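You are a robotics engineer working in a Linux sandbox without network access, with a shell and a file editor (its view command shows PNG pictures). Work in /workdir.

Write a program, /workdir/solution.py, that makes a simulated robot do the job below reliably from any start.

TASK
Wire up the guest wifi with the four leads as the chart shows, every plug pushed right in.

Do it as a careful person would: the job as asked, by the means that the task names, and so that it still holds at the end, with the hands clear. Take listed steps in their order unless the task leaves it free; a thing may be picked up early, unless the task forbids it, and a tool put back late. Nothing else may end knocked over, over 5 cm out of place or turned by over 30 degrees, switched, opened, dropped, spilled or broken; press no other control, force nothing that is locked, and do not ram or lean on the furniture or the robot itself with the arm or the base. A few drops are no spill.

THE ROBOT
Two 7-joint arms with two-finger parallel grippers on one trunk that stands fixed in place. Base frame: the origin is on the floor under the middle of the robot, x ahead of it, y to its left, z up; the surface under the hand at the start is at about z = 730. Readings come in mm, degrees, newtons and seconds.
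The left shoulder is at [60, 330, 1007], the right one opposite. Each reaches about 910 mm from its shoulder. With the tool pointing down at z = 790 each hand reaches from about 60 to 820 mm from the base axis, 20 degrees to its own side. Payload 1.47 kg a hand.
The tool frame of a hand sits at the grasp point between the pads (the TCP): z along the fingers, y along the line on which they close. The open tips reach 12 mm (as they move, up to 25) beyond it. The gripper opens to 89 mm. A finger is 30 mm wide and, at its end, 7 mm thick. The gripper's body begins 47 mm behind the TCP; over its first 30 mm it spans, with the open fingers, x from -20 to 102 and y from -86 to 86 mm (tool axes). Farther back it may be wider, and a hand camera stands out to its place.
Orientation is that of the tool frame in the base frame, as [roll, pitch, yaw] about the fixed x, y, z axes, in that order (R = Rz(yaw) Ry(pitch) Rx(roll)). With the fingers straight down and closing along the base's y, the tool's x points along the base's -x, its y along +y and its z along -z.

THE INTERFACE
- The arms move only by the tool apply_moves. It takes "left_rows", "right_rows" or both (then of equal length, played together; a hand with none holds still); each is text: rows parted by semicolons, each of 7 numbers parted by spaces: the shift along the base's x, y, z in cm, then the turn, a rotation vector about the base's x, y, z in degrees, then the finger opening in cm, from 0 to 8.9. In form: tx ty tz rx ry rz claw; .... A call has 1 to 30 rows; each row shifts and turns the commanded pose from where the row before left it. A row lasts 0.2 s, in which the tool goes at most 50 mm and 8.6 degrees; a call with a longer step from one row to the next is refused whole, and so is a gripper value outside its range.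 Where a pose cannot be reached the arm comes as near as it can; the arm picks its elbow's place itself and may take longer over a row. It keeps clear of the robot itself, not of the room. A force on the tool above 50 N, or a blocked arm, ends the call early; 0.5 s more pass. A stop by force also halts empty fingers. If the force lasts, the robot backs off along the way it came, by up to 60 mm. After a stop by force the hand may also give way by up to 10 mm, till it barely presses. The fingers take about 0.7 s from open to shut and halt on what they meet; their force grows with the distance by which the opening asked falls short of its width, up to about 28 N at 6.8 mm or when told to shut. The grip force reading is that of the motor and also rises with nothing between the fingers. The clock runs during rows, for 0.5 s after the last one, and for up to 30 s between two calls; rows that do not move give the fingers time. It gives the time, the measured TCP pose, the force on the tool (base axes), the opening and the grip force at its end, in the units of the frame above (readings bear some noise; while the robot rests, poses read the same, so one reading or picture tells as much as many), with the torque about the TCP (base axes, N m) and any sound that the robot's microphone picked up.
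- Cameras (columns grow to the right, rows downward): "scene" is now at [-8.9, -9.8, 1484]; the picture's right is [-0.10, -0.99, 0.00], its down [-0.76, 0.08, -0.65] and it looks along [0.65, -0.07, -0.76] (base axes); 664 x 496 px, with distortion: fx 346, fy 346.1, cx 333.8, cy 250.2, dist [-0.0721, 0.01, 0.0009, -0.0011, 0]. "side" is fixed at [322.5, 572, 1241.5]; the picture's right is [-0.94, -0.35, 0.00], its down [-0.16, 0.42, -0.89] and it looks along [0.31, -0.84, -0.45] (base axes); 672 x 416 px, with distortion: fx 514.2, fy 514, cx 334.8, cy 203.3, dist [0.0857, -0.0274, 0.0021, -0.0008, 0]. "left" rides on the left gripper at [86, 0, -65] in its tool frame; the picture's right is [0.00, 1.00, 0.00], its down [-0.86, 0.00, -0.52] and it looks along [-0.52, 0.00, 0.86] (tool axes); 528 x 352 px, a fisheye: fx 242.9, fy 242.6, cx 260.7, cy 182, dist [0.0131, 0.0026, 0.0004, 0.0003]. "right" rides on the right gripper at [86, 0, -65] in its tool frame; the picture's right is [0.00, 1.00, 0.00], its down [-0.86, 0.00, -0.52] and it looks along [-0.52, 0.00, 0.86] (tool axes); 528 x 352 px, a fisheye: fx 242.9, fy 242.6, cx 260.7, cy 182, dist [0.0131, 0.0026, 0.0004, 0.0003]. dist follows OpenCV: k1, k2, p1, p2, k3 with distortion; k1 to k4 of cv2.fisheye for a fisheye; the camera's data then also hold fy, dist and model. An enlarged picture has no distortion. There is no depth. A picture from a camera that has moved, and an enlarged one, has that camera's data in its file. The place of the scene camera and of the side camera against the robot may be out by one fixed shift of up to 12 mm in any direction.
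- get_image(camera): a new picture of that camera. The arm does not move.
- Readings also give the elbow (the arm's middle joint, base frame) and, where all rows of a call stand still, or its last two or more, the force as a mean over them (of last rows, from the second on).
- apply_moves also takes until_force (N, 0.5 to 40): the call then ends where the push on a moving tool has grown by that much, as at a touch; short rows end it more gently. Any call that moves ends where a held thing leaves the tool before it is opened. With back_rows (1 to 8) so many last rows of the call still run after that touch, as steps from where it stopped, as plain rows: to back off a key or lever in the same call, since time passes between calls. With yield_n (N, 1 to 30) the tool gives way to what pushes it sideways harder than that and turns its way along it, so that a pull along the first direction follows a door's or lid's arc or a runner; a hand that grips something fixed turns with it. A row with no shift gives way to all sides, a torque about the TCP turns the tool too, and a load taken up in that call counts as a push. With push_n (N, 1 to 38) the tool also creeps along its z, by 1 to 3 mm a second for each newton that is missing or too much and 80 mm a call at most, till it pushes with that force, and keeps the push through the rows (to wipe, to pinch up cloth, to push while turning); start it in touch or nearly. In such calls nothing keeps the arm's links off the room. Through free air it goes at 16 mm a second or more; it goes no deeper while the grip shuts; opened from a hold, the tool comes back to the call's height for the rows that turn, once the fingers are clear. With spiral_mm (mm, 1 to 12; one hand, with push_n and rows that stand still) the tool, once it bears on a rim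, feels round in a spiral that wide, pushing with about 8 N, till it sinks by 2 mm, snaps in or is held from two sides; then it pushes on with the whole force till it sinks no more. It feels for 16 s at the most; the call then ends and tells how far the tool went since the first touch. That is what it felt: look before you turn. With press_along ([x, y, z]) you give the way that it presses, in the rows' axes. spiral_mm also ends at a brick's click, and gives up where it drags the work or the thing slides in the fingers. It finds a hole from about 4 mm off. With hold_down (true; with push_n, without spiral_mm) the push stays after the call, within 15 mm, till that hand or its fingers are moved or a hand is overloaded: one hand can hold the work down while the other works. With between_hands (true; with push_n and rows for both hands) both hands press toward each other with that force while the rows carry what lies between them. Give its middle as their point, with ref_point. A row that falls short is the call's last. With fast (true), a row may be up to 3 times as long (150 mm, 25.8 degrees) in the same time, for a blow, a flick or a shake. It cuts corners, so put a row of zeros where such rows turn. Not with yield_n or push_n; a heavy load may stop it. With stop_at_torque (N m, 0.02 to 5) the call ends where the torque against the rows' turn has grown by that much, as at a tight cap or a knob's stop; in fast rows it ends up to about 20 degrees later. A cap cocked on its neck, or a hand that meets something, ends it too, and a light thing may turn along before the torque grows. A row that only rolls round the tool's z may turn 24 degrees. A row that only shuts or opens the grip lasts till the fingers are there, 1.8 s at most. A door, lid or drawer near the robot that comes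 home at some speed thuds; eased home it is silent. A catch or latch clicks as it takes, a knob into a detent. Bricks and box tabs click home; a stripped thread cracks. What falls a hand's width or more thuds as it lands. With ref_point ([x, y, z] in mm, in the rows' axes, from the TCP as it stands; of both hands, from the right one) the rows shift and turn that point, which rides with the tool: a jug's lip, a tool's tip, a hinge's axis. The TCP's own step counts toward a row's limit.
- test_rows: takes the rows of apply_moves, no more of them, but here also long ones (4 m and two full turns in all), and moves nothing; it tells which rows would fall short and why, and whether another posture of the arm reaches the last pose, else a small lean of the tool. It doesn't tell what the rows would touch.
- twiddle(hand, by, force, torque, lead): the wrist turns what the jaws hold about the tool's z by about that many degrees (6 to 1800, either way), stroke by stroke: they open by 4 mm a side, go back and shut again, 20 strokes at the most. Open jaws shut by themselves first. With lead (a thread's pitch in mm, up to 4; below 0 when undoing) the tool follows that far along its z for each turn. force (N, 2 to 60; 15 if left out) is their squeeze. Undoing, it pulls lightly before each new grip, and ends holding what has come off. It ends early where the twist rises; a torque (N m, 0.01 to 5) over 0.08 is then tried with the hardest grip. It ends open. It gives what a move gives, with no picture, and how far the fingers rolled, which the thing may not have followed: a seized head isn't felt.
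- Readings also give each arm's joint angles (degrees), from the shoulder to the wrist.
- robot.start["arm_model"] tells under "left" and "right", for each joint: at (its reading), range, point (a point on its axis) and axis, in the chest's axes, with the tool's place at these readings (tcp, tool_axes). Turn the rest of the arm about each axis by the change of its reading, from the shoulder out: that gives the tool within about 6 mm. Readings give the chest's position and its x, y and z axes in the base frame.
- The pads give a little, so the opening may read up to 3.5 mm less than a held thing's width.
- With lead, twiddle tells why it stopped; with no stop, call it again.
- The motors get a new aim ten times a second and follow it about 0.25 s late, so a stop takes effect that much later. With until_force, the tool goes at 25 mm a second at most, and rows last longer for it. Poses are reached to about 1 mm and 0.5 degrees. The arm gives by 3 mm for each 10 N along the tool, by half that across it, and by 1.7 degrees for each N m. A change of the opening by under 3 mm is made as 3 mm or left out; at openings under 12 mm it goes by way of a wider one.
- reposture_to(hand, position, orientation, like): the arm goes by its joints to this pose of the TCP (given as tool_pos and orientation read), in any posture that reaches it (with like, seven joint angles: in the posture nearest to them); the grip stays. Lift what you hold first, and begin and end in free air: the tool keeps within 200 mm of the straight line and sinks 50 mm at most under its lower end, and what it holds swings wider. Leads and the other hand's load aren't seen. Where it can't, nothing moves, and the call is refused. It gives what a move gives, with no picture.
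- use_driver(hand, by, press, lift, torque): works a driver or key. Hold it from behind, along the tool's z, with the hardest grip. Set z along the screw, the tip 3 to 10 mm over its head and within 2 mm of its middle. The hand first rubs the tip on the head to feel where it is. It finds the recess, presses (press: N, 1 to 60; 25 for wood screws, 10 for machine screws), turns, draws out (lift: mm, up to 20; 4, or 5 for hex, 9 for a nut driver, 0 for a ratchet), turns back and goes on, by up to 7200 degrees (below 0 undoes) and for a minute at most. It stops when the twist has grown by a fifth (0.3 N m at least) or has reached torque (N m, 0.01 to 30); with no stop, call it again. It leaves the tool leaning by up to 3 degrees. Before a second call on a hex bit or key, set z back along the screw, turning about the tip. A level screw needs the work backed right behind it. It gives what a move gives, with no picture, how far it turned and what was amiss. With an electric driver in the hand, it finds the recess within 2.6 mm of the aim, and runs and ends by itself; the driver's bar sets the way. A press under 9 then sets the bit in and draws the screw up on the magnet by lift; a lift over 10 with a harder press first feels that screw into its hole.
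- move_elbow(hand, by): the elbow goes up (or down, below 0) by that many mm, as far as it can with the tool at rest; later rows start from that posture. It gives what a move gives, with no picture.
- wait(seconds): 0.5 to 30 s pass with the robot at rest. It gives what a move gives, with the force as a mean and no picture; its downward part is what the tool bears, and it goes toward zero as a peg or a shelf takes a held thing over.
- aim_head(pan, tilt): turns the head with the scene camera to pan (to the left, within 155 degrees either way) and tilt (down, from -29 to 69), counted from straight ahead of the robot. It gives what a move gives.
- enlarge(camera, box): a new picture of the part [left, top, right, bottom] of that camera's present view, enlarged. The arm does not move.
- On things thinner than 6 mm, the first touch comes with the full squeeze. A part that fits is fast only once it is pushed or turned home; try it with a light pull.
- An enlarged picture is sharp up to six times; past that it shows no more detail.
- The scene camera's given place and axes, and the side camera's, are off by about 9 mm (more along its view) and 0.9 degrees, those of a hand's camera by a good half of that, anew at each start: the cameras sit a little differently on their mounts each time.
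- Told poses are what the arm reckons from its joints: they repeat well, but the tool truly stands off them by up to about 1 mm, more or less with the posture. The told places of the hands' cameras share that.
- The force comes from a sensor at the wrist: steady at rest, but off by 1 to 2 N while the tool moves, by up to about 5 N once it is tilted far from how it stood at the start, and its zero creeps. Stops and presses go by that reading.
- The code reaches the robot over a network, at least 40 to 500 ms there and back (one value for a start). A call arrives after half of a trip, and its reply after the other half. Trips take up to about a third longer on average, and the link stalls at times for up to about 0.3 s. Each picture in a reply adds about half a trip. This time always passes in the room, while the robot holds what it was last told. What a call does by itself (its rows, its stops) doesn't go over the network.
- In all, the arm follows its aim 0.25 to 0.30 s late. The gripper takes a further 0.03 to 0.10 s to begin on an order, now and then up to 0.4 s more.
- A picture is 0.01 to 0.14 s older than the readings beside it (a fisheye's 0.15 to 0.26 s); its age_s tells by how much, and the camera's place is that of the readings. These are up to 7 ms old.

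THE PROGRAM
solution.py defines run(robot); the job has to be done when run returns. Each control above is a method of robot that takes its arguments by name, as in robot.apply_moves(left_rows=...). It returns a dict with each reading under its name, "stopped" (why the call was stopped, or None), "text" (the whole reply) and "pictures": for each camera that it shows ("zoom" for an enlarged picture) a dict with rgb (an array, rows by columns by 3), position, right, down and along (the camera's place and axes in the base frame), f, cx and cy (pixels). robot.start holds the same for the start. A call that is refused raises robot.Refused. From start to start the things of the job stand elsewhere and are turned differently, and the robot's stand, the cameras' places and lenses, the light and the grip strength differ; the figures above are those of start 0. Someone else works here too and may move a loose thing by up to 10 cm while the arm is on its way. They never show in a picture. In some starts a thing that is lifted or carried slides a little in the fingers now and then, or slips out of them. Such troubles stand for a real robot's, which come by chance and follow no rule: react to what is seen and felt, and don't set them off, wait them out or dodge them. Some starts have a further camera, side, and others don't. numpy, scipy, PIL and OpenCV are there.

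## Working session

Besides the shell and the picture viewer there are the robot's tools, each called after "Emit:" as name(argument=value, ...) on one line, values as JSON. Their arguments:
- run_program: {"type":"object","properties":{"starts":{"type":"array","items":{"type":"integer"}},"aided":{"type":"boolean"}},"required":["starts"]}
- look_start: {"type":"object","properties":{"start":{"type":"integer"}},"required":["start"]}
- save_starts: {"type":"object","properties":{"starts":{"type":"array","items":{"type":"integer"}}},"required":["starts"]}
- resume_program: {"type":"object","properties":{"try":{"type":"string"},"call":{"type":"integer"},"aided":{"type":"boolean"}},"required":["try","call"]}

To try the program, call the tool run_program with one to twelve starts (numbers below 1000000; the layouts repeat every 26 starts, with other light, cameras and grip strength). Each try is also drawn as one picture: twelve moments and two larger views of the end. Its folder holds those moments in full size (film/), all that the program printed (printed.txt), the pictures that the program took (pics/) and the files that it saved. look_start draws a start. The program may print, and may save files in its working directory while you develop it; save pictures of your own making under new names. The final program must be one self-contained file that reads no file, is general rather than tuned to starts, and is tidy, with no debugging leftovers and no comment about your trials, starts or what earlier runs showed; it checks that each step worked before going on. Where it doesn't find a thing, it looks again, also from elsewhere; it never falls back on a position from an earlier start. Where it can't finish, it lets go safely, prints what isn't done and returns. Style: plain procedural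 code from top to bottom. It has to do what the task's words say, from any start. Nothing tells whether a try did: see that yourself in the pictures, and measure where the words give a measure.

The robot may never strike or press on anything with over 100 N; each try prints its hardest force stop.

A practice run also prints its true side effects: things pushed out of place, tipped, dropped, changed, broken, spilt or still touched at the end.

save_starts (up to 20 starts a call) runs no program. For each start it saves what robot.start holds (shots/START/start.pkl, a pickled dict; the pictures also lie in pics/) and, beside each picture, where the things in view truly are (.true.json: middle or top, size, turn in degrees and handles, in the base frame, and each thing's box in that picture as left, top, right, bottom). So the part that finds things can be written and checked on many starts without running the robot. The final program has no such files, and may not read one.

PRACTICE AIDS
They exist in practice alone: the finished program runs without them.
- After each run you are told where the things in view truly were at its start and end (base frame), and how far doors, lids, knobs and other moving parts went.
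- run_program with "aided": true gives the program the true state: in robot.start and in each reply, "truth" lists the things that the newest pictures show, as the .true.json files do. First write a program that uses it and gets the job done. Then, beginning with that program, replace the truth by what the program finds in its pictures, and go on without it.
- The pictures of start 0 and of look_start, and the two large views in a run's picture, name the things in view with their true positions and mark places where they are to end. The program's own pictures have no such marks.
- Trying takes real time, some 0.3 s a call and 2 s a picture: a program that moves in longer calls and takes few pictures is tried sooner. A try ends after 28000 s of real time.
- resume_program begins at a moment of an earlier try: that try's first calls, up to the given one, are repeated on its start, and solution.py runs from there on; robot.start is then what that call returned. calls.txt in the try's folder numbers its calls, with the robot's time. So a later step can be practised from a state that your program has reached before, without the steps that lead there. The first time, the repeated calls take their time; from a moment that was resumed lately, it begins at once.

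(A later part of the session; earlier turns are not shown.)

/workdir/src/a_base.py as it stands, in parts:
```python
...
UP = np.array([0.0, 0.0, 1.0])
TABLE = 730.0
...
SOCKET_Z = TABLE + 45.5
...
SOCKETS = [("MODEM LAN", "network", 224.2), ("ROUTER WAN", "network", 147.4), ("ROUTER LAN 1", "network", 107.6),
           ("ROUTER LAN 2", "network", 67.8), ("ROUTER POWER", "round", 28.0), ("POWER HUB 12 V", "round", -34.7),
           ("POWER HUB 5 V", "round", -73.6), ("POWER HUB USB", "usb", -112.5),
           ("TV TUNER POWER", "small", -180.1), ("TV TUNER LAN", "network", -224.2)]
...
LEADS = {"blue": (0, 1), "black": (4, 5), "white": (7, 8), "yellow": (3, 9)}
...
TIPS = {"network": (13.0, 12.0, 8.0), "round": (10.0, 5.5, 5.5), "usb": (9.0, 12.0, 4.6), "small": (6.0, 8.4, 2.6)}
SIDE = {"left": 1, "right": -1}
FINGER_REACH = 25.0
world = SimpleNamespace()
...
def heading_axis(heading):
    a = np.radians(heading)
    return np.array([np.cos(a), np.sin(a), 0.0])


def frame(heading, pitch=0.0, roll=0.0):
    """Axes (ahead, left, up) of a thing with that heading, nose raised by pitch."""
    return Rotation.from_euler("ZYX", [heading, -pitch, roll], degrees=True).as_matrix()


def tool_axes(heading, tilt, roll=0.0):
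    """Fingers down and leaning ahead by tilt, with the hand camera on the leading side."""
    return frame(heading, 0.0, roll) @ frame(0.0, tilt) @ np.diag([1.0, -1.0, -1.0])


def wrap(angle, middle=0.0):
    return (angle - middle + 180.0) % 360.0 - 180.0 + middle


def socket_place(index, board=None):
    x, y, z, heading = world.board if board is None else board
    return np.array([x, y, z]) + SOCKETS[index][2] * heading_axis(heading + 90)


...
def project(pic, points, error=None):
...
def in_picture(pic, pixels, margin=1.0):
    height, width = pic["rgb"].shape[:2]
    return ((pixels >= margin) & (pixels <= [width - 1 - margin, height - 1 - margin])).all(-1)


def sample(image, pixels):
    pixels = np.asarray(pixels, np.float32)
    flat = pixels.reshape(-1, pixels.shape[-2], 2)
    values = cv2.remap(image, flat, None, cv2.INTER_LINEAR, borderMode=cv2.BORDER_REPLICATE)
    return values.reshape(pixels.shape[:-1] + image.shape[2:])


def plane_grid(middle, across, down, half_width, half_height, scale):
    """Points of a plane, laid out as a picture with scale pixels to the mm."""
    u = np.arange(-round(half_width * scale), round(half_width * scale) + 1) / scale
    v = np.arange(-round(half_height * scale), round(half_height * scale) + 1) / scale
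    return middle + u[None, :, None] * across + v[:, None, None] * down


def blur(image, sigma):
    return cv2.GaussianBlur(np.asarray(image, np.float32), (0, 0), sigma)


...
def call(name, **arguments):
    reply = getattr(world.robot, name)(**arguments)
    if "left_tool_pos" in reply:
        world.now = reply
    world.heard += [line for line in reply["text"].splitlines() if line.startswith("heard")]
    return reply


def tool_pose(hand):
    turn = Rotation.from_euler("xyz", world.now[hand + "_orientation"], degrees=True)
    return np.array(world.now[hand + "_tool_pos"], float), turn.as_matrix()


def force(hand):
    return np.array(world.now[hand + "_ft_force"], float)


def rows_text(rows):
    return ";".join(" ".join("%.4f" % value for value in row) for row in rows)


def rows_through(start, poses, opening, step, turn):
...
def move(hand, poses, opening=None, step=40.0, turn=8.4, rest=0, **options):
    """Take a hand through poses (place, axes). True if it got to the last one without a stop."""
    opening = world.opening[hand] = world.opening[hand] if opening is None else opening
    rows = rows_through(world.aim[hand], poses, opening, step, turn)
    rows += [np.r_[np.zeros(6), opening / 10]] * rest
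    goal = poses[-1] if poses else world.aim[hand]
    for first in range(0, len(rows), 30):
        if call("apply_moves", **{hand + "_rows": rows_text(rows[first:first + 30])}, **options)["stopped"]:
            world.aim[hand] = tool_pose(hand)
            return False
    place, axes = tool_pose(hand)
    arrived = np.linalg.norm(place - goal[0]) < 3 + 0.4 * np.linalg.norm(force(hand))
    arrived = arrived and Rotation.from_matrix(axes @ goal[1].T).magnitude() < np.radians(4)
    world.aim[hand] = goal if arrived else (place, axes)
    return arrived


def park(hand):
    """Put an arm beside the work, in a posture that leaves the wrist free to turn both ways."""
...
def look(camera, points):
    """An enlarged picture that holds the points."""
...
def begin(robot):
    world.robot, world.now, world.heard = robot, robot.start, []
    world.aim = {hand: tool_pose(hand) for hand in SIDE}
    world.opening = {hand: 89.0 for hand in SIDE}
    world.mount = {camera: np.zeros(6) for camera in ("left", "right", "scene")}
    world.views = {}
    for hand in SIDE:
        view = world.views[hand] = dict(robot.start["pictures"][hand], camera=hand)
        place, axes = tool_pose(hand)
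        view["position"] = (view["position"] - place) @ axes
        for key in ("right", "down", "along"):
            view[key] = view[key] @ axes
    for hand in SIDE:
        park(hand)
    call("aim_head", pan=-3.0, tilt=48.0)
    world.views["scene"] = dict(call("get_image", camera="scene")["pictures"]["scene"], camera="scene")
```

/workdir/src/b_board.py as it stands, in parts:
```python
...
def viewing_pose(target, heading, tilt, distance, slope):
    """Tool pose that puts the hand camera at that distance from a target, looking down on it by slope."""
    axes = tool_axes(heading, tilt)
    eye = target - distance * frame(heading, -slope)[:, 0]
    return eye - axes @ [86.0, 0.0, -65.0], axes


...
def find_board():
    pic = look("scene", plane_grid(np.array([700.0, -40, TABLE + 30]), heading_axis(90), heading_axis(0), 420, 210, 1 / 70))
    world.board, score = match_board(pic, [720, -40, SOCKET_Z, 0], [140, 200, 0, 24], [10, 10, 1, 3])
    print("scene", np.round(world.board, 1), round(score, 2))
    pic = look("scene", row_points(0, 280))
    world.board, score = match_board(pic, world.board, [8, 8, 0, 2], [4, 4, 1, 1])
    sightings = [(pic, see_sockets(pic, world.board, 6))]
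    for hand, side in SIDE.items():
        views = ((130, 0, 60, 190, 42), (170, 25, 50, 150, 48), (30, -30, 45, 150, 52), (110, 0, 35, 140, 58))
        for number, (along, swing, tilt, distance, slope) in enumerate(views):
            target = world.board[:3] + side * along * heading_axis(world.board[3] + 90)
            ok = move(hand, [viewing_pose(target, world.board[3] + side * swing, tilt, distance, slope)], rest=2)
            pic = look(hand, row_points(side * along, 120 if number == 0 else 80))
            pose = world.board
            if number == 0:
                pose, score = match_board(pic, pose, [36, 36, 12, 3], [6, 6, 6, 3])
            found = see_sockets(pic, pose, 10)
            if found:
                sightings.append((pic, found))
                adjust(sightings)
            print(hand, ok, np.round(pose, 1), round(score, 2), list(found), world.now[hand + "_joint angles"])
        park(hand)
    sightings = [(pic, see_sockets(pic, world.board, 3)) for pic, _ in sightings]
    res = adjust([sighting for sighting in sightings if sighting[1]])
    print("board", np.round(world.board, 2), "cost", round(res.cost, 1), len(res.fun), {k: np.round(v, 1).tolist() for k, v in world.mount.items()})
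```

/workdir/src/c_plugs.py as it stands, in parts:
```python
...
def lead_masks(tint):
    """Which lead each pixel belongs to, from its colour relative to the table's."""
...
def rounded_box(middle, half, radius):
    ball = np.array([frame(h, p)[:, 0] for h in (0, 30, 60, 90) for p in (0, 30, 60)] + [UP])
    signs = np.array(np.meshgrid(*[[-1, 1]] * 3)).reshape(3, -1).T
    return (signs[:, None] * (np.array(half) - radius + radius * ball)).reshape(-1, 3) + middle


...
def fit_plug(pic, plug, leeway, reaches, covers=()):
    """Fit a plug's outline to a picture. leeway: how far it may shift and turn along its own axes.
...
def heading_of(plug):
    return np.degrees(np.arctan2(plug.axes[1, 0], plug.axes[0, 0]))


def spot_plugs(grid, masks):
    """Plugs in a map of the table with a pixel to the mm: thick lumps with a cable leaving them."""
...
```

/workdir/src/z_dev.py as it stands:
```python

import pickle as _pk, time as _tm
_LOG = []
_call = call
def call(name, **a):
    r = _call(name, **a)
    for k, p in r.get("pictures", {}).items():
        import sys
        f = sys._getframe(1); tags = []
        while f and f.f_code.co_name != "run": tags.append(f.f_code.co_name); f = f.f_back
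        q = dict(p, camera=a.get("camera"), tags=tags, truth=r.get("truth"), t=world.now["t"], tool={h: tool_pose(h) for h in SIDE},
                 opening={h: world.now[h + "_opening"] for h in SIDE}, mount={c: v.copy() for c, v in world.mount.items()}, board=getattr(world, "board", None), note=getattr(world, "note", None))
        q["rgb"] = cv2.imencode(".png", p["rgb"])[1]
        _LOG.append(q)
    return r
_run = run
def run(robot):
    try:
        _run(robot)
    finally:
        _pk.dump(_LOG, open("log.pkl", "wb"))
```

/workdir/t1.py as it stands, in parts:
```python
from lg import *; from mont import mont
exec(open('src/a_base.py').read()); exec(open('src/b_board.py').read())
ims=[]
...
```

View /workdir/v/a.png

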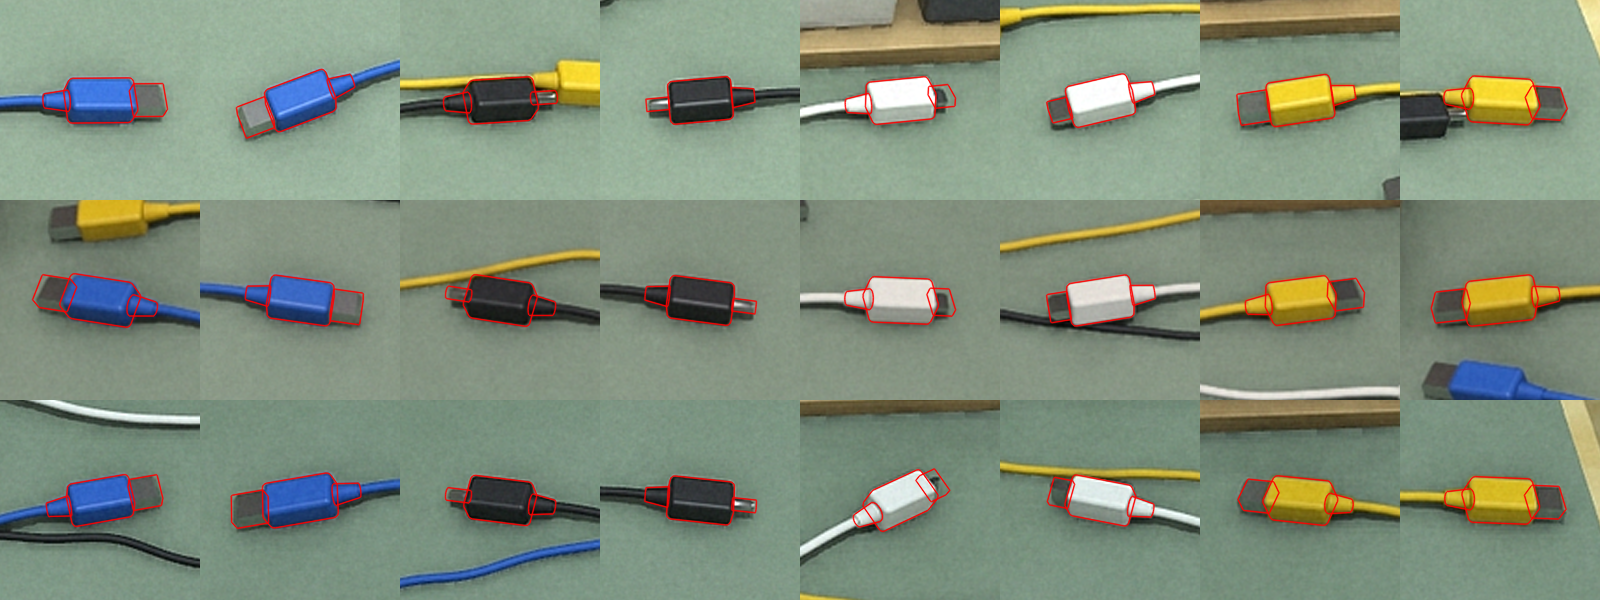

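```bash
cd /workdir && python3 - <<'EOF'
s=open('src/b_board.py').read()
import re
s=s.replace('''    print("scene", np.round(world.board, 1), round(score, 2))\n''','')
s=s.replace('''            print(hand, ok, np.round(pose, 1), round(score, 2), list(found), world.now[hand + "_joint angles"])\n''','')
s=s.replace('''    print("board", ''','''    note("board", ''')
open('src/b_board.py','w').write(s)
EOF
cat > src/d_survey.py <<'EOF'

def board_coordinates(points):
    """Distance in front of the sockets, and place along their row."""
    local = (np.asarray(points) - world.board[:3]) @ frame(world.board[3])
    return -local[..., 0], local[..., 1]


def table_point(distance, along, height=7.0):
    return np.r_[world.board[:2], TABLE + height] + frame(world.board[3]) @ [-distance, along, 0.0]


def map_table(pics, grid):
    """The colours of a plane, relative to the table's, from the pictures that show it."""
    top, seen = np.zeros(grid.shape, np.float32), np.zeros(grid.shape[:2], bool)
    for pic in pics:
        pixels = project(pic, grid)
        inside = in_picture(pic, pixels)
        colours = sample(pic["rgb"].astype(np.float32), pixels)[inside]
        green = colours[colours[:, 1] > np.maximum(colours[:, 0], colours[:, 2]) * 1.03]
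        pic["mat"] = np.median(green if len(green) > 0.15 * len(colours) else colours, axis=0)
        top[inside & ~seen] = (colours / pic["mat"])[~seen[inside]]
        seen |= inside
    top[~seen] = 1.0
    return blur(top, 0.7)


def survey():
    """The loose plugs as the head camera sees them, and where on the table each lead lies."""
    right, back = heading_axis(world.board[3] - 90), heading_axis(world.board[3] + 180)
    pics = [look("scene", plane_grid(table_point(200, along), right, back, 200, 210, 1 / 10)) for along in (-160, 200)]
    grid = plane_grid(table_point(230, 20), right, back, 400, 212, 1)
    masks = lead_masks(map_table(pics, grid))
    world.cables = {lead: grid[mask][:, :2] for lead, mask in masks.items()}
    plugs = []
    for plug in spot_plugs(grid, masks):
        pic = pics[int(board_coordinates(plug.place)[1] > 20)]
        plug, share = fit_plug(pic, plug, [5, 5, 0.3, 2, 1, 15], [5, 3, 2, 2])
        if share > 0.35:
            plug.share = share
            plugs.append(plug)
    return plugs
EOF
cat > src/e_hand.py <<'EOF'

# ---------------------------------------------------------------- handling plugs

GAP = 7.0
PLUG_OPENING = 25.0


def grip_pose(tilt, roll=0.0, gap=GAP, lift=1.0):
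    """The tool's pose in the frame of a plug that it holds, its fingers gap behind the plug's front."""
    axes = tool_axes(0.0, tilt, roll)
    low = 15 * np.sin(np.radians(tilt)) + 8 * np.abs(np.sin(np.radians(roll)))
    tip = np.array([14 - gap - 15 * axes[0, 0], 0.0, lift - 7 + low])
    tip[1] = -tip[2] * np.tan(np.radians(roll))
    return tip - FINGER_REACH * axes[:, 2], axes


def with_grip(place, axes, grip):
    return place + axes @ grip[0], axes @ grip[1]


def held_pose(hand, grip):
    place, axes = tool_pose(hand)
    axes = axes @ grip[1].T
    return place - axes @ grip[0], axes


def stretch(hand, pose):
    """Distance from the shoulder to the wrist, as a share of the arm's length."""
    wrist = pose[0] - 247 * pose[1][:, 2] - [60.0, 330.0 * SIDE[hand], 1007.0]
    return np.hypot(np.hypot(*wrist[:2]) - 76, wrist[2]) / 649


def wrist_turn(hand, place, heading):
    return heading - np.degrees(np.arctan2(place[1] - 330.0 * SIDE[hand], place[0] - 60.0))


def swing(hand, pose, heading, opening):
    """Go to a pose through free air, turning about the vertical to that (unwrapped) heading."""
    start, turn = world.aim[hand], heading - world.heading[hand]
    rest = Rotation.from_matrix(frame(-turn) @ pose[1] @ start[1].T).as_rotvec()
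    poses = [(start[0] + part * (pose[0] - start[0]),
              frame(part * turn) @ Rotation.from_rotvec(part * rest).as_matrix() @ start[1])
             for part in np.linspace(0, 1, int(abs(turn) / 8) + 2)[1:]]
    world.heading[hand] = heading
    return move(hand, poses, opening, rest=2)


def settle(hand, pose):
    """Nudge the tool until it reads the pose."""
    for _ in range(3):
        off = pose[0] - tool_pose(hand)[0]
        if np.linalg.norm(off) < 0.45:
            break
        move(hand, [(world.aim[hand][0] + 0.7 * off, pose[1])], rest=1)


def inspect(hand, plug, heading):
    """Look straight down on a plug with the hand camera."""
    swing(hand, viewing_pose(plug.place, heading, 22, 220, 90), heading, PLUG_OPENING)
    grid = plane_grid(plug.place, heading_axis(heading - 90), heading_axis(heading + 180), 55, 55, 1)
    pic = look(hand, grid[::110, ::110])
    masks = lead_masks(map_table([pic], grid))
    seen = spot_plugs(grid, {plug.lead: masks[plug.lead]})
    if not seen:
        return None
    near = min(seen, key=lambda other: np.linalg.norm(other.place - plug.place))
    near.kind = plug.kind
    found, share = fit_plug(pic, near, [5, 5, 0.3, 2, 1, 15], [4, 2.5, 1.5, 1])
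    note("inspect", plug.lead, found.place - plug.place, heading_of(found), share)
    return found if share > 0.4 else None


def pick(hand, plug, heading, tilt):
    """Take a plug from the table. Gives the tool's pose in the plug's frame, or None."""
    heading = world.heading[hand] = wrap(heading_of(plug), heading)
    axes, grip = frame(heading), grip_pose(tilt)
    pose = with_grip(np.r_[plug.place[:2], TABLE + 7], axes, grip)
    move(hand, [(pose[0] + 85 * UP, pose[1])])
    if not move(hand, [(pose[0] + 20 * UP, pose[1])], step=5, until_force=6):
        note("blocked", world.now["stopped"])
        return None
    settle(hand, (pose[0] + 20 * UP, pose[1]))
    above = world.aim[hand][0]
    if not move(hand, [(above - 14 * UP, pose[1])], step=2, until_force=4):
        note("blocked low", tool_pose(hand)[0] - pose[0], force(hand))
        return None
    move(hand, [(above - 25 * UP, pose[1])], step=0.8, until_force=2.5)
    touch = tool_pose(hand)[0]
    note("touch", touch - pose[0], force(hand), world.now["stopped"])
    move(hand, [(touch + 0.8 * UP, pose[1])], rest=1)
    move(hand, [], 0.0, rest=3)
    place, tool = tool_pose(hand)
    note("closed", world.now[hand + "_opening"], world.now[hand + "_gripper_force"], place - pose[0], force(hand))
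    if not 15 < world.now[hand + "_opening"] < 17:
        return None
    grip = (place - np.r_[plug.place[:2], touch[2] - grip[0][2] + 1.0]) @ axes * [1, 0, 1], grip[1]
    look_in_hand(hand, grip)
    return grip


def look_in_hand(hand, grip):
    place, axes = held_pose(hand, grip)
    world.note = dict(grip=grip, lead=world.lead)
    pic = look(hand, place + rounded_box(0, [32, 18, 9], 1) @ axes.T)
    world.note = None
    return pic


def carry_path(place, heading, goal, goal_heading, height):
    """Plug poses on a level way to a goal; the cable's end goes straight, and the tip keeps off the boxes."""
    tails = [spot - 24 * heading_axis(angle) for spot, angle in ((place, heading), (goal, goal_heading))]
    count = int(max(abs(goal_heading - heading) / 8, np.linalg.norm(goal - place) / 25)) + 1
    poses = []
    for part in np.linspace(0, 1, count + 1):
        axes = frame(heading + part * (goal_heading - heading))
        middle = np.r_[(tails[0] + part * (tails[1] - tails[0]) + 24 * axes[:, 0])[:2], height]
        nearest = board_coordinates(middle + np.array([[27, 8, 0], [27, -8, 0], [-20, 26, 0], [-20, -26, 0]]) @ axes.T)[0].min()
        poses.append((middle - max(0.0, 12 - nearest) * heading_axis(world.board[3]), axes))
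    return poses


def plug_pose(index, depth):
    """Pose of a plug whose tip is that deep in a socket."""
    axes = frame(world.board[3])
    return socket_place(index) + (depth - 14 - TIPS[SOCKETS[index][1]][0]) * axes[:, 0], axes


def push_in(hand, grip, index):
    """Push the held plug into a socket, giving way to what presses it sideways. True once it snaps in."""
    length = TIPS[SOCKETS[index][1]][0]
    mouth, axes = plug_pose(index, 0)
    front = with_grip(*plug_pose(index, -4), grip)
    move(hand, [front], rest=2)
    settle(hand, front)
    move(hand, [], rest=3)
    zero, heard = force(hand), len(world.heard)
    start = world.aim[hand][0]
    move(hand, [(start + (length + 7) * axes[:, 0], front[1])], step=0.8, until_force=4)
    for _ in range(14):
        felt = (force(hand) - zero) @ axes
        off = (held_pose(hand, grip)[0] - mouth) @ axes
        note("push", off, felt, (world.aim[hand][0] - tool_pose(hand)[0]) @ axes, world.heard[heard:])
        if any("snap" in line for line in world.heard[heard:]):
            return True
        if -felt[0] > (12 if off[0] < 2.5 else 30) or off[0] > length + 5:
            break
        step = np.array([1.2 if np.hypot(*felt[1:]) < 4 else 0.3, 0.15 * felt[1], 0.3 * felt[2]])
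        world.aim[hand] = aim = (world.aim[hand][0], front[1])
        call("apply_moves", **{hand + "_rows": rows_text([np.r_[axes @ step / 10, 0, 0, 0, 0], np.zeros(7), np.zeros(7)])})
        world.aim[hand] = (aim[0] + axes @ step, aim[1])
    return False


def let_go(hand):
    move(hand, [], PLUG_OPENING, rest=3)
    place, axes = world.aim[hand]
    move(hand, [(place + 25 * UP, axes)], step=5, until_force=8)
    place, axes = world.aim[hand]
    move(hand, [(np.r_[place[:2], 900.0], axes)])


def plug_in(hand, plug, index, heading, tilt):
    world.lead = plug.lead
    plug = inspect(hand, plug, heading)
    if plug is None:
        return False
    grip = pick(hand, plug, heading, tilt)
    if grip is None:
        let_go(hand)
        return False
    place = held_pose(hand, grip)[0]
    path = carry_path(place, world.heading[hand], plug_pose(index, -14)[0], world.board[3], SOCKET_Z + 25)
    ok = move(hand, [with_grip(*pose, grip) for pose in path], step=25, until_force=8)
    world.heading[hand] = world.board[3]
    note("carried", ok, world.now["stopped"], force(hand), world.now[hand + "_opening"], world.now[hand + "_joint angles"])
    done = False
    if ok:
        ok = move(hand, [with_grip(*plug_pose(index, -14), grip)], step=5, until_force=6)
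        look_in_hand(hand, grip)
        done = ok and push_in(hand, grip, index)
        look_in_hand(hand, grip)
    if not done:
        if ok:
            move(hand, [with_grip(*plug_pose(index, -14), grip)], step=3)
        back = held_pose(hand, grip)[0] - 80 * heading_axis(world.board[3])
        move(hand, [with_grip(np.r_[back[:2], TABLE + 12], frame(0), grip)], step=5, until_force=6)
    let_go(hand)
    return done
EOF
cat > src/m_v1.py <<'EOF'


def run(robot):
    begin(robot)
    find_board()
    seated, tries = set(), {}
    for turn in range(12):
        plugs = survey()
        plugs = [p for p in plugs if not any(np.linalg.norm(board_coordinates(p.place) - np.array([0, SOCKETS[i][2]])) < 25 for i in seated)]
        note("SURVEY", turn, [(p.lead, np.round(board_coordinates(p.place)), round(heading_of(p))) for p in plugs])
        options = []
        for lead, sockets in LEADS.items():
            free = [index for index in sockets if index not in seated]
            own = sorted([p for p in plugs if p.lead == lead], key=lambda p: -p.share)[:len(free)]
            if len(own) < len(free):
                continue
            for plug, index in zip(sorted(own, key=lambda p: -board_coordinates(p.place)[1]), free):
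                plug.kind = SOCKETS[index][1]
                heading = wrap(heading_of(plug), 90 if index == sockets[0] else -90)
                others = np.concatenate([points for name, points in world.cables.items() if name != lead])
                local = (others - plug.place[:2]) @ plug.axes[:2, :2]
                clutter = np.sum((np.abs(local[:, 0] + 8) < 18) & (np.abs(local[:, 1]) < 23))
                d = board_coordinates(plug.place)[0]
                for hand in SIDE:
                    for tilt in (10, 18):
                        grip = grip_pose(tilt)
                        reach = max(stretch(hand, with_grip(plug.place, frame(heading), grip)), stretch(hand, with_grip(*plug_pose(index, 13), grip)))
                        if reach > 0.965 or abs(wrist_turn(hand, plug.place, heading)) > 165 or d < 72:
                            continue
                        cost = 3 * (clutter > 15) + 10 * reach + tilt / 8 + 4 * tries.get(index, 0) - 3 * (len(free) == 1) + list(LEADS).index(lead) * 0.3
                        options.append((cost, len(options), hand, plug, index, heading, tilt))
        if not options:
            break
        cost, _, hand, plug, index, heading, tilt = min(options)
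        note("CHOSE", hand, plug.lead, index, heading, tilt, cost, world.now["t"])
        if turn == 0:
            pose = with_grip(plug.place, frame(heading), grip_pose(tilt))
            note(call("test_rows", **{hand + "_rows": rows_text(rows_through(world.aim[hand], [pose, (pose[0] + [300, 0, 0], pose[1])], 25, 900, 170))}))
        tries[index] = tries.get(index, 0) + 1
        if plug_in(hand, plug, index, heading, tilt):
            seated.add(index)
        park(hand)
        if len(seated) == 8:
            break
    survey()
    print("seated", sorted(seated), tries, [h for h in world.heard if "snap" not in h])
EOF
python3 - <<'EOF'
s=open('/workdir/src/a_base.py').read()
s=s.replace('''    world.aim[hand] = tool_pose(hand)


def present_view''','''    world.aim[hand], world.heading[hand] = tool_pose(hand), 0.0


def present_view''')
s=s.replace("    world.views = {}\n","    world.views, world.heading = {}, {}\n")
open('/workdir/src/a_base.py','w').write(s)
s=open('/workdir/src/z_dev.py').read()
s=s.replace("_LOG = []",'''_LOG = []
def _fmt(v):
    if isinstance(v, np.ndarray): return "[" + " ".join("%.1f" % x for x in v.ravel()) + "]"
    if isinstance(v, (float, np.floating)): return "%.2f" % v
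    if isinstance(v, (list, tuple)): return "(" + " ".join(_fmt(x) for x in v) + ")"
    return str(v)
def note(*a):
    with open("notes.txt", "a") as f: f.write("%d %.0f " % (_N[0], world.now["t"]) + " ".join(_fmt(v) for v in a) + "\\n")
_N = [0]''')
s=s.replace("    r = _call(name, **a)\n","    r = _call(name, **a); _N[0] += 1\n")
s=s.replace('note=getattr(world, "note", None))','note=getattr(world, "note", None), n=_N[0])')
open('/workdir/src/z_dev.py','w').write(s)
EOF
cat > mk.sh <<'EOF'
#!/bin/bash
cd /workdir; cat src/a_base.py src/b_board.py src/c_plugs.py src/d_survey.py src/e_hand.py src/f_*.py src/$1.py src/z_dev.py 2>/dev/null > solution.py; python3 -m pyflakes solution.py 2>/dev/null; python3 -c "import ast;ast.parse(open('solution.py').read())"
EOF
chmod +x mk.sh; ./mk.sh m_v1
```

```text
(no output)
```

Emit:
run_program(starts=[1,3,5,10], aided=true)

```text
start 1: the program ran to its end; ended at 547 s after 273 calls; force stops 0; side effects: none; picture: runs/012_start1/film.png
truly, at the start (base frame, mm): blue lead middle [496.0, -37.0, 733.0]; blue network plug middle [488.0, 116.0, 737.0], turned 3.0 degrees; blue network plug middle [503.0, -191.0, 737.0], turned -174.0 degrees; black lead middle [548.0, 35.0, 733.0]; black round plug middle [588.0, 176.0, 737.0], turned -20.0 degrees; black round plug middle [520.0, -109.0, 737.0], turned 173.0 degrees; white lead middle [601.0, -81.0, 733.0]; white usb plug middle [602.0, 66.0, 737.0], turned -1.0 degrees; white small usb plug middle [598.0, -226.0, 737.0], turned 179.0 degrees; yellow lead middle [662.0, 27.0, 733.0]; yellow network plug middle [652.0, 260.0, 737.0], turned 2.0 degrees; yellow network plug middle [669.0, -207.0, 737.0], turned -178.0 degrees; short pale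 slat middle [640.0, 311.0, 740.0], turned -1.0 degrees; short red slat middle [650.0, 357.0, 740.0], turned 0.0 degrees
truly, at the end (base frame, mm): blue lead middle [510.0, 104.0, 735.0]; blue network plug middle [613.0, 194.0, 738.0], turned -73.0 degrees; blue network plug middle [508.0, -33.0, 737.0], turned -156.0 degrees; black lead middle [559.0, 67.0, 733.0]; black round plug middle [588.0, 211.0, 737.0], turned -11.0 degrees; black round plug middle [526.0, -76.0, 737.0], turned 167.0 degrees; white lead middle [586.0, -176.0, 747.0]; white usb plug middle [700.0, -156.0, 775.0], turned -91.0 degrees; white small usb plug middle [592.0, -269.0, 737.0], turned -133.0 degrees; yellow lead middle [662.0, 27.0, 733.0]; yellow network plug middle [652.0, 260.0, 737.0], turned 2.0 degrees; yellow network plug middle [669.0, -207.0, 737.0], turned -178.0 degrees; short red slat middle [528.0, 520.0, 740.0], turned -90.0 degrees; short pale slat middle [645.0, 403.0, 740.0], turned 1.0 degrees; short red slat middle [650.0, 357.0, 740.0], turned 0.0 degrees; short pale slat middle [640.0, 311.0, 740.0], turned -1.0 degrees
seated [7] {0: 2, 8: 3, 1: 2, 7: 1, 5: 2, 4: 2} []

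start 3: the program ran to its end; ended at 432 s after 250 calls; force stops 0; side effects: none; picture: runs/012_start3/film.png
truly, at the start (base frame, mm): blue lead middle [518.0, 39.0, 733.0]; blue network plug middle [557.0, 187.0, 737.0], turned -15.0 degrees; blue network plug middle [475.0, -108.0, 737.0], turned 164.0 degrees; black lead middle [510.0, -62.0, 735.0]; black round plug middle [480.0, 81.0, 737.0], turned 16.0 degrees; black round plug middle [517.0, -208.0, 737.0], turned -180.0 degrees; white lead middle [575.0, -84.0, 733.0]; white usb plug middle [573.0, 62.0, 737.0], turned 0.0 degrees; white small usb plug middle [573.0, -229.0, 737.0], turned 180.0 degrees; yellow lead middle [610.0, -70.0, 733.0]; yellow network plug middle [622.0, 164.0, 737.0], turned -3.0 degrees; yellow network plug middle [594.0, -303.0, 737.0], turned 177.0 degrees; short pale slat middle [590.0, 311.0, 740.0], turned -1.0 degrees; short red slat middle [600.0, 357.0, 740.0], turned 0.0 degrees; short pale slat middle [595.0, 403.0, 740.0], turned 1.0 degrees
truly, at the end (base frame, mm): blue lead middle [548.0, 98.0, 748.0]; blue network plug middle [652.0, 182.0, 776.0], turned -90.0 degrees; blue network plug middle [495.0, -42.0, 737.0], turned 167.0 degrees; black lead middle [511.0, -60.0, 736.0]; black round plug middle [483.0, 83.0, 738.0], turned 21.0 degrees; black round plug middle [514.0, -206.0, 737.0], turned -179.0 degrees; white lead middle [483.0, -219.0, 734.0]; white usb plug middle [548.0, -145.0, 737.0], turned -80.0 degrees; white small usb plug middle [568.0, -281.0, 737.0], turned -94.0 degrees; yellow lead middle [610.0, -70.0, 733.0]; yellow network plug middle [622.0, 164.0, 737.0], turned -3.0 degrees; yellow network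 plug middle [594.0, -303.0, 737.0], turned 177.0 degrees; short red slat middle [478.0, 520.0, 740.0], turned -90.0 degrees; short pale slat middle [595.0, 403.0, 740.0], turned 1.0 degrees; short red slat middle [600.0, 357.0, 740.0], turned 0.0 degrees; short pale slat middle [590.0, 311.0, 740.0], turned -1.0 degrees
seated [0] {1: 3, 5: 2, 4: 2, 7: 2, 0: 1, 8: 2} []

start 5: the program ran to its end; ended at 506 s after 290 calls; force stops 0; side effects: none; picture: runs/012_start5/film.png
truly, at the start (base frame, mm): blue lead middle [483.0, -11.0, 733.0]; blue network plug middle [474.0, 142.0, 737.0], turned 3.0 degrees; blue network plug middle [489.0, -164.0, 737.0], turned -177.0 degrees; black lead middle [557.0, -134.0, 733.0]; black round plug middle [577.0, 11.0, 737.0], turned -3.0 degrees; black round plug middle [520.0, -275.0, 737.0], turned 166.0 degrees; white lead middle [549.0, -248.0, 735.0]; white usb plug middle [522.0, -105.0, 737.0], turned 16.0 degrees; white small usb plug middle [541.0, -391.0, 737.0], turned 170.0 degrees; yellow lead middle [608.0, -122.0, 733.0]; yellow network plug middle [584.0, 110.0, 737.0], turned 9.0 degrees; yellow network plug middle [626.0, -355.0, 737.0], turned -175.0 degrees; short pale slat middle [590.0, 211.0, 740.0], turned -1.0 degrees; short red slat middle [600.0, 257.0, 740.0], turned 0.0 degrees
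truly, at the end (base frame, mm): blue lead middle [459.0, -4.0, 733.0]; blue network plug middle [549.0, 87.0, 737.0], turned -79.0 degrees; blue network plug middle [479.0, -142.0, 737.0], turned -152.0 degrees; black lead middle [557.0, -134.0, 733.0]; black round plug middle [577.0, 11.0, 737.0], turned -3.0 degrees; black round plug middle [520.0, -275.0, 737.0], turned 166.0 degrees; white lead middle [536.0, -272.0, 748.0]; white usb plug middle [650.0, -255.0, 776.0], turned -94.0 degrees; white small usb plug middle [543.0, -362.0, 737.0], turned -131.0 degrees; yellow lead middle [608.0, -122.0, 733.0]; yellow network plug middle [584.0, 110.0, 737.0], turned 9.0 degrees; yellow network plug middle [626.0, -355.0, 737.0], turned -175.0 degrees; short red slat middle [478.0, 420.0, 740.0], turned -90.0 degrees; pot stand frame middle [600.0, 440.0, 740.0], turned -90.0 degrees; short pale slat middle [595.0, 303.0, 740.0], turned 1.0 degrees; short red slat middle [600.0, 257.0, 740.0], turned 0.0 degrees
seated [7] {5: 2, 8: 3, 0: 2, 7: 1, 4: 1, 1: 2, 3: 1} ['heard: pop']

start 10: the program ran to its end; ended at 306 s after 189 calls; force stops 0; side effects: none; picture: runs/012_start10/film.png
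truly, at the start (base frame, mm): blue lead middle [526.0, -17.0, 735.0]; blue network plug middle [497.0, 133.0, 737.0], turned 9.0 degrees; blue network plug middle [546.0, -169.0, 737.0], turned -176.0 degrees; black lead middle [561.0, -5.0, 733.0]; black round plug middle [589.0, 136.0, 737.0], turned -1.0 degrees; black round plug middle [487.0, -129.0, 737.0], turned 142.0 degrees; white lead middle [571.0, -158.0, 733.0]; white usb plug middle [610.0, -17.0, 737.0], turned -14.0 degrees; white small usb plug middle [527.0, -297.0, 737.0], turned 163.0 degrees; yellow lead middle [620.0, -61.0, 733.0]; yellow network plug middle [653.0, 170.0, 737.0], turned -9.0 degrees; yellow network plug middle [576.0, -290.0, 737.0], turned 171.0 degrees
truly, at the end (base frame, mm): blue lead middle [525.0, 42.0, 738.0]; blue network plug middle [616.0, 139.0, 740.0], turned -70.0 degrees; blue network plug middle [541.0, -94.0, 737.0], turned -152.0 degrees; black lead middle [554.0, -2.0, 733.0]; black round plug middle [583.0, 140.0, 737.0], turned -4.0 degrees; black round plug middle [487.0, -131.0, 737.0], turned 143.0 degrees; white lead middle [621.0, -239.0, 765.0]; white usb plug middle [700.0, -206.0, 776.0], turned -90.0 degrees; white small usb plug middle [699.0, -275.0, 776.0], turned -88.0 degrees; yellow lead middle [620.0, -61.0, 733.0]; yellow network plug middle [653.0, 170.0, 737.0], turned -9.0 degrees; yellow network plug middle [576.0, -290.0, 737.0], turned 171.0 degrees; short red slat middle [528.0, 470.0, 740.0], turned -90.0 degrees; short pale slat middle [645.0, 353.0, 740.0], turned 1.0 degrees; pot stand frame middle [650.0, 490.0, 740.0], turned -90.0 degrees; short red slat middle [650.0, 307.0, 740.0], turned 0.0 degrees
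seated [7, 8] {8: 1, 7: 1, 5: 2, 9: 2, 1: 2, 4: 2, 0: 2} []
```

```bash
cd /workdir; ls runs/012_start1; cut -c1-200 runs/012_start1/notes.txt | head -90
```

```text
calls.txt
film
film.png
log.pkl
notes.txt
pics
printed.txt
solution.py
24 49 board [714.1 -42.8 775.5 0.0] cost 4.90 132 {'left': [1.3, -1.6, -2.9, -0.1, 0.4, 0.3], 'right': [-2.2, -1.5, -3.6, -0.1, 0.2, -0.2], 'scene': [-2.4, -2.3, 5.9, 0.4, -0.1, -0.3]}
26 49 SURVEY 0 ((blue [212.0 -145.0] -84) (blue [227.0 157.0] 93) (black [127.0 219.0] 69) (black [195.0 -65.0] -97) (white [113.0 110.0] 88) (white [117.0 -183.0] -91) (yellow [46.0 -161.0] -87) (yel
26 49 CHOSE left blue 0 92.77 10 9.40 49.10
27 49 {'stopped': None, 'text': 'left hand would fall short: row 2 (row 2: the arm is stretched; short by 59.0 mm and 0.0 degrees; no clear posture reaches the last pose from here; it does with the to
29 56 inspect blue [1.1 0.8 -5.0] 92.99 1.00
36 73 touch [-0.1 0.0 -1.1] [-0.1 0.0 0.2] stopped in row 10 (left hand): the force on the tool changed by as much as was asked; the commanded pose now lies on the row's line, as far along as the tool
38 76 closed 16.00 27.70 [-0.0 0.0 0.2] [0.0 0.0 0.1]
40 88 carried True None [0.0 -0.3 0.3] 16.00 (-28.50 46.70 53.70 97.70 -52.10 51.40 45.80)
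48 102 push [4.0 0.0 0.3] [0.3 -0.2 1.6] [0.0 0.0 0.0] ()
49 103 push [4.0 0.1 0.4] [0.5 -0.3 0.8] [1.2 -0.1 0.4] ()
50 105 push [4.6 0.3 0.3] [-2.9 0.5 1.6] [1.7 -0.3 0.7] ()
51 107 push [5.0 0.3 0.4] [-4.0 0.8 1.0] [2.5 -0.2 1.0] ()
52 108 push [6.2 0.1 0.5] [-4.5 0.9 1.0] [2.5 0.1 1.2] ()
53 110 push [6.3 0.1 0.5] [-7.1 1.6 1.9] [3.5 0.3 1.5] ()
54 112 push [8.0 0.3 0.6] [-4.3 0.0 0.1] [3.0 0.3 2.0] ()
55 113 push [8.8 0.2 0.6] [-7.3 1.4 1.3] [3.4 0.4 2.0] ()
56 115 push [8.8 0.2 0.7] [-8.2 0.8 1.5] [4.6 0.6 2.3] ()
57 117 push [9.2 0.3 0.6] [-10.7 1.3 2.1] [5.3 0.6 2.7] ()
58 118 push [9.2 0.3 0.8] [-12.6 1.4 1.4] [6.4 0.8 3.2] ()
59 120 push [10.8 0.2 0.8] [-10.9 1.1 0.7] [6.0 1.1 3.6] ()
60 122 push [10.9 0.3 0.9] [-14.6 1.1 2.0] [7.1 1.2 3.7] ()
61 123 push [10.9 0.3 1.0] [-16.0 1.0 1.5] [8.2 1.4 4.1] ()
71 142 SURVEY 1 ((blue [102.0 230.0] 14) (blue [207.0 11.0] -65) (black [126.0 248.0] 76) (black [190.0 -37.0] -103) (white [113.0 109.0] 88) (white [117.0 -183.0] -90) (yellow [46.0 -161.0] -81) (yel
71 142 CHOSE right white 8 -90.39 10 9.97 141.60
73 147 inspect white [1.8 -0.8 -0.2] -90.62 1.00
80 163 touch [0.2 0.6 -0.9] [-0.1 0.1 -0.4] stopped in row 11 (right hand): the force on the tool changed by as much as was asked; the commanded pose now lies on the row's line, as far along as the to
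82 167 closed 16.00 27.70 [-0.1 0.4 0.2] [0.0 0.3 -0.8]
84 174 carried True None [-0.1 0.8 -0.4] 16.00 (-5.30 31.80 17.70 102.90 -17.50 37.70 22.10)
90 184 push [-1.8 -0.2 0.2] [-0.1 -0.1 0.8] [0.0 0.0 0.0] ()
91 185 push [-1.4 -0.2 0.2] [-2.1 -0.1 0.9] [0.8 -0.0 0.2] ()
92 187 push [-0.6 -0.2 0.2] [-4.3 -0.4 1.4] [1.1 -0.0 0.5] ()
93 188 push [-0.2 -0.2 0.2] [-5.5 -0.7 1.8] [1.9 -0.1 0.9] ()
94 190 push [0.2 0.1 0.2] [-7.6 -0.9 1.6] [2.6 -0.5 1.4] ()
95 192 push [0.3 0.1 0.3] [-10.0 -1.1 2.8] [3.7 -0.6 1.7] ()
96 193 push [0.3 0.1 0.4] [-11.4 -0.9 2.3] [4.8 -0.8 2.5] ()
97 195 push [0.3 -0.0 0.4] [-13.6 -1.1 3.3] [6.0 -0.8 3.1] ()
106 211 SURVEY 2 ((blue [101.0 231.0] 14) (blue [207.0 11.0] -65) (black [126.0 248.0] 76) (black [190.0 -37.0] -100) (white [107.0 -200.0] -28) (white [125.0 39.0] 48) (yellow [46.0 -161.0] -86) (yel
106 211 CHOSE left blue 1 -65.32 10 9.75 210.60
111 220 SURVEY 3 ((blue [102.0 230.0] 15) (blue [207.0 11.0] -65) (black [126.0 248.0] 76) (black [190.0 -37.0] -103) (white [107.0 -200.0] -28) (white [125.0 39.0] 48) (yellow [46.0 -161.0] -81) (yel
111 220 CHOSE right white 7 47.95 10 10.16 220.20
113 226 inspect white [-3.1 1.3 -2.0] 54.47 1.00
120 242 touch [0.7 -0.6 -0.8] [0.1 0.3 -0.3] stopped in row 11 (right hand): the force on the tool changed by as much as was asked; the commanded pose now lies on the row's line, as far along as the t
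122 245 closed 16.00 28.20 [0.4 -0.5 0.2] [-0.4 0.6 -0.6]
124 256 carried True None [-0.7 0.7 -0.5] 16.00 (41.60 37.20 -29.10 97.90 21.60 40.80 3.60)
130 266 push [0.9 -0.1 -0.5] [-0.7 -0.2 0.0] [0.0 0.0 0.0] ()
131 268 push [1.0 -0.1 -0.3] [-2.7 -0.2 -1.4] [1.0 -0.0 -0.2] ()
132 270 push [1.9 -0.4 -0.5] [-5.0 -1.4 0.4] [1.3 0.1 -0.4] ()
133 271 push [2.4 -0.5 -0.4] [-6.4 -1.9 1.2] [2.0 0.0 -0.4] ()
134 273 push [3.4 -0.9 -0.5] [-7.8 -1.1 1.8] [2.2 0.1 -0.0] ()
135 274 push [3.5 -0.8 -0.4] [-9.2 -2.0 1.0] [3.3 -0.1 0.4] ()
136 276 push [4.1 -0.9 -0.1] [-10.3 -0.9 1.6] [3.8 -0.2 0.4] ()
137 278 push [4.6 -0.9 -0.0] [-11.7 -1.3 1.0] [4.5 -0.4 0.8] ()
138 279 push [5.0 -0.8 -0.2] [-14.0 -1.1 1.8] [5.2 -0.6 1.2] ()
139 281 push [5.0 -0.8 -0.1] [-15.2 -1.5 2.2] [6.4 -0.8 1.6] ()
140 283 push [7.2 -0.7 -0.1] [-11.1 -0.4 -1.1] [5.3 -1.1 2.3] ()
141 284 push [7.4 -0.7 -0.0] [-14.3 -1.0 0.6] [6.3 -1.2 1.8] ()
142 286 push [8.9 -0.8 0.5] [-13.9 -0.1 0.6] [6.0 -1.2 1.5] (heard: snap)
149 296 SURVEY 4 ((blue [102.0 230.0] 15) (blue [207.0 11.0] -65) (black [126.0 248.0] 76) (black [190.0 -37.0] -103) (white [121.0 -280.0] -50) (yellow [46.0 -161.0] -81) (yellow [62.0 301.0] 91))
149 296 CHOSE right black 5 -103.41 10 10.26 295.70
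154 308 SURVEY 5 ((blue [102.0 230.0] 15) (blue [207.0 11.0] -65) (black [126.0 248.0] 76) (black [190.0 -37.0] -103) (white [121.0 -280.0] -50) (yellow [46.0 -161.0] -80) (yellow [62.0 300.0] 91))
154 308 CHOSE right white 8 -49.52 10 10.97 307.50
156 312 inspect white [1.4 -0.7 -2.1] -51.37 1.00
163 328 touch [0.4 0.3 -1.1] [-0.7 0.4 -0.2] stopped in row 12 (right hand): the force on the tool changed by as much as was asked; the commanded pose now lies on the row's line, as far along as the t
165 332 closed 16.00 27.70 [0.3 0.4 -0.0] [-0.4 0.5 -0.6]
167 341 carried True None [-0.5 0.3 -0.8] 16.00 (1.30 31.00 10.20 103.00 -11.40 37.00 18.30)
172 349 push [-1.4 -0.0 -1.0] [-0.0 -0.1 -0.8] [0.0 0.0 0.0] ()
173 351 push [-0.8 0.1 -0.2] [-1.5 0.1 0.2] [0.7 -0.1 -1.0] ()
174 352 push [-0.3 -0.3 -0.1] [-3.8 -0.1 0.6] [1.3 0.2 -1.1] ()
175 354 push [0.1 -0.2 -0.1] [-4.8 -0.5 0.9] [2.1 0.1 -0.9] ()
176 356 push [0.4 0.2 0.3] [-7.7 -0.8 1.9] [3.0 -0.4 -1.0] ()
177 357 push [0.4 0.1 0.3] [-9.8 -0.8 2.1] [4.1 -0.4 -0.6] ()
178 359 push [0.4 0.1 0.3] [-12.1 -1.0 3.0] [5.2 -0.5 0.1] ()
187 374 SURVEY 6 ((blue [102.0 230.0] 15) (blue [207.0 11.0] -65) (black [126.0 248.0] 77) (black [190.0 -37.0] -103) (white [123.0 -226.0] -43) (yellow [46.0 -161.0] -86) (yellow [63.0 301.0] 92))
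187 374 CHOSE left black 4 76.82 10 13.90 374.50
189 380 inspect black [1.4 -4.0 0.0] 77.82 0.43
193 390 blocked low [0.7 -0.0 12.8] [-0.6 0.0 1.3]
199 400 SURVEY 7 ((blue [102.0 233.0] 15) (blue [207.0 11.0] -65) (black [127.0 251.0] 78) (black [189.0 -34.0] -103) (white [122.0 -226.0] -41) (yellow [46.0 -161.0] -78) (yellow [62.0 300.0] 91))
199 400 CHOSE left blue 1 -65.03 10 13.75 400.50
204 410 SURVEY 8 ((blue [102.0 233.0] 15) (blue [207.0 11.0] -65) (black [127.0 251.0] 78) (black [189.0 -34.0] -103) (white [122.0 -226.0] -41) (yellow [46.0 -161.0] -78) (yellow [63.0 300.0] 91))
204 410 CHOSE right black 5 -102.65 10 14.26 410.10
209 421 SURVEY 9 ((blue [102.0 233.0] 15) (blue [207.0 11.0] -65) (black [127.0 251.0] 78) (black [189.0 -34.0] -103) (white [123.0 -226.0] -42) (yellow [46.0 -161.0] -86) (yellow [63.0 300.0] 91))
209 421 CHOSE right white 8 -42.00 10 14.97 420.90
211 426 inspect white [1.5 -0.6 -2.6] -43.82 1.00
216 440 touch [0.1 0.4 -0.8] [-0.4 0.3 0.2] stopped in row 13 (right hand): the force on the tool changed by as much as was asked; the commanded pose now lies on the row's line, as far along as the to
218 443 closed 16.00 28.40 [0.3 0.5 0.2] [-0.6 0.4 -0.7]
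220 451 carried True None [-0.5 0.4 -0.6] 16.00 (1.80 31.00 9.60 102.90 -10.80 37.20 17.90)
228 464 push [-1.6 -0.5 -0.0] [-6.6 -0.5 7.9] [0.0 0.0 0.0] ()
229 465 push [-1.8 -0.4 1.2] [0.6 -0.3 -2.8] [0.5 -0.2 1.2] ()
230 467 push [-0.5 -0.6 0.9] [-2.7 -0.2 -1.4] [0.3 -0.0 0.5] ()
231 468 push [-0.4 -0.6 0.9] [-3.5 -0.6 -0.4] [1.4 -0.0 0.1] ()
```

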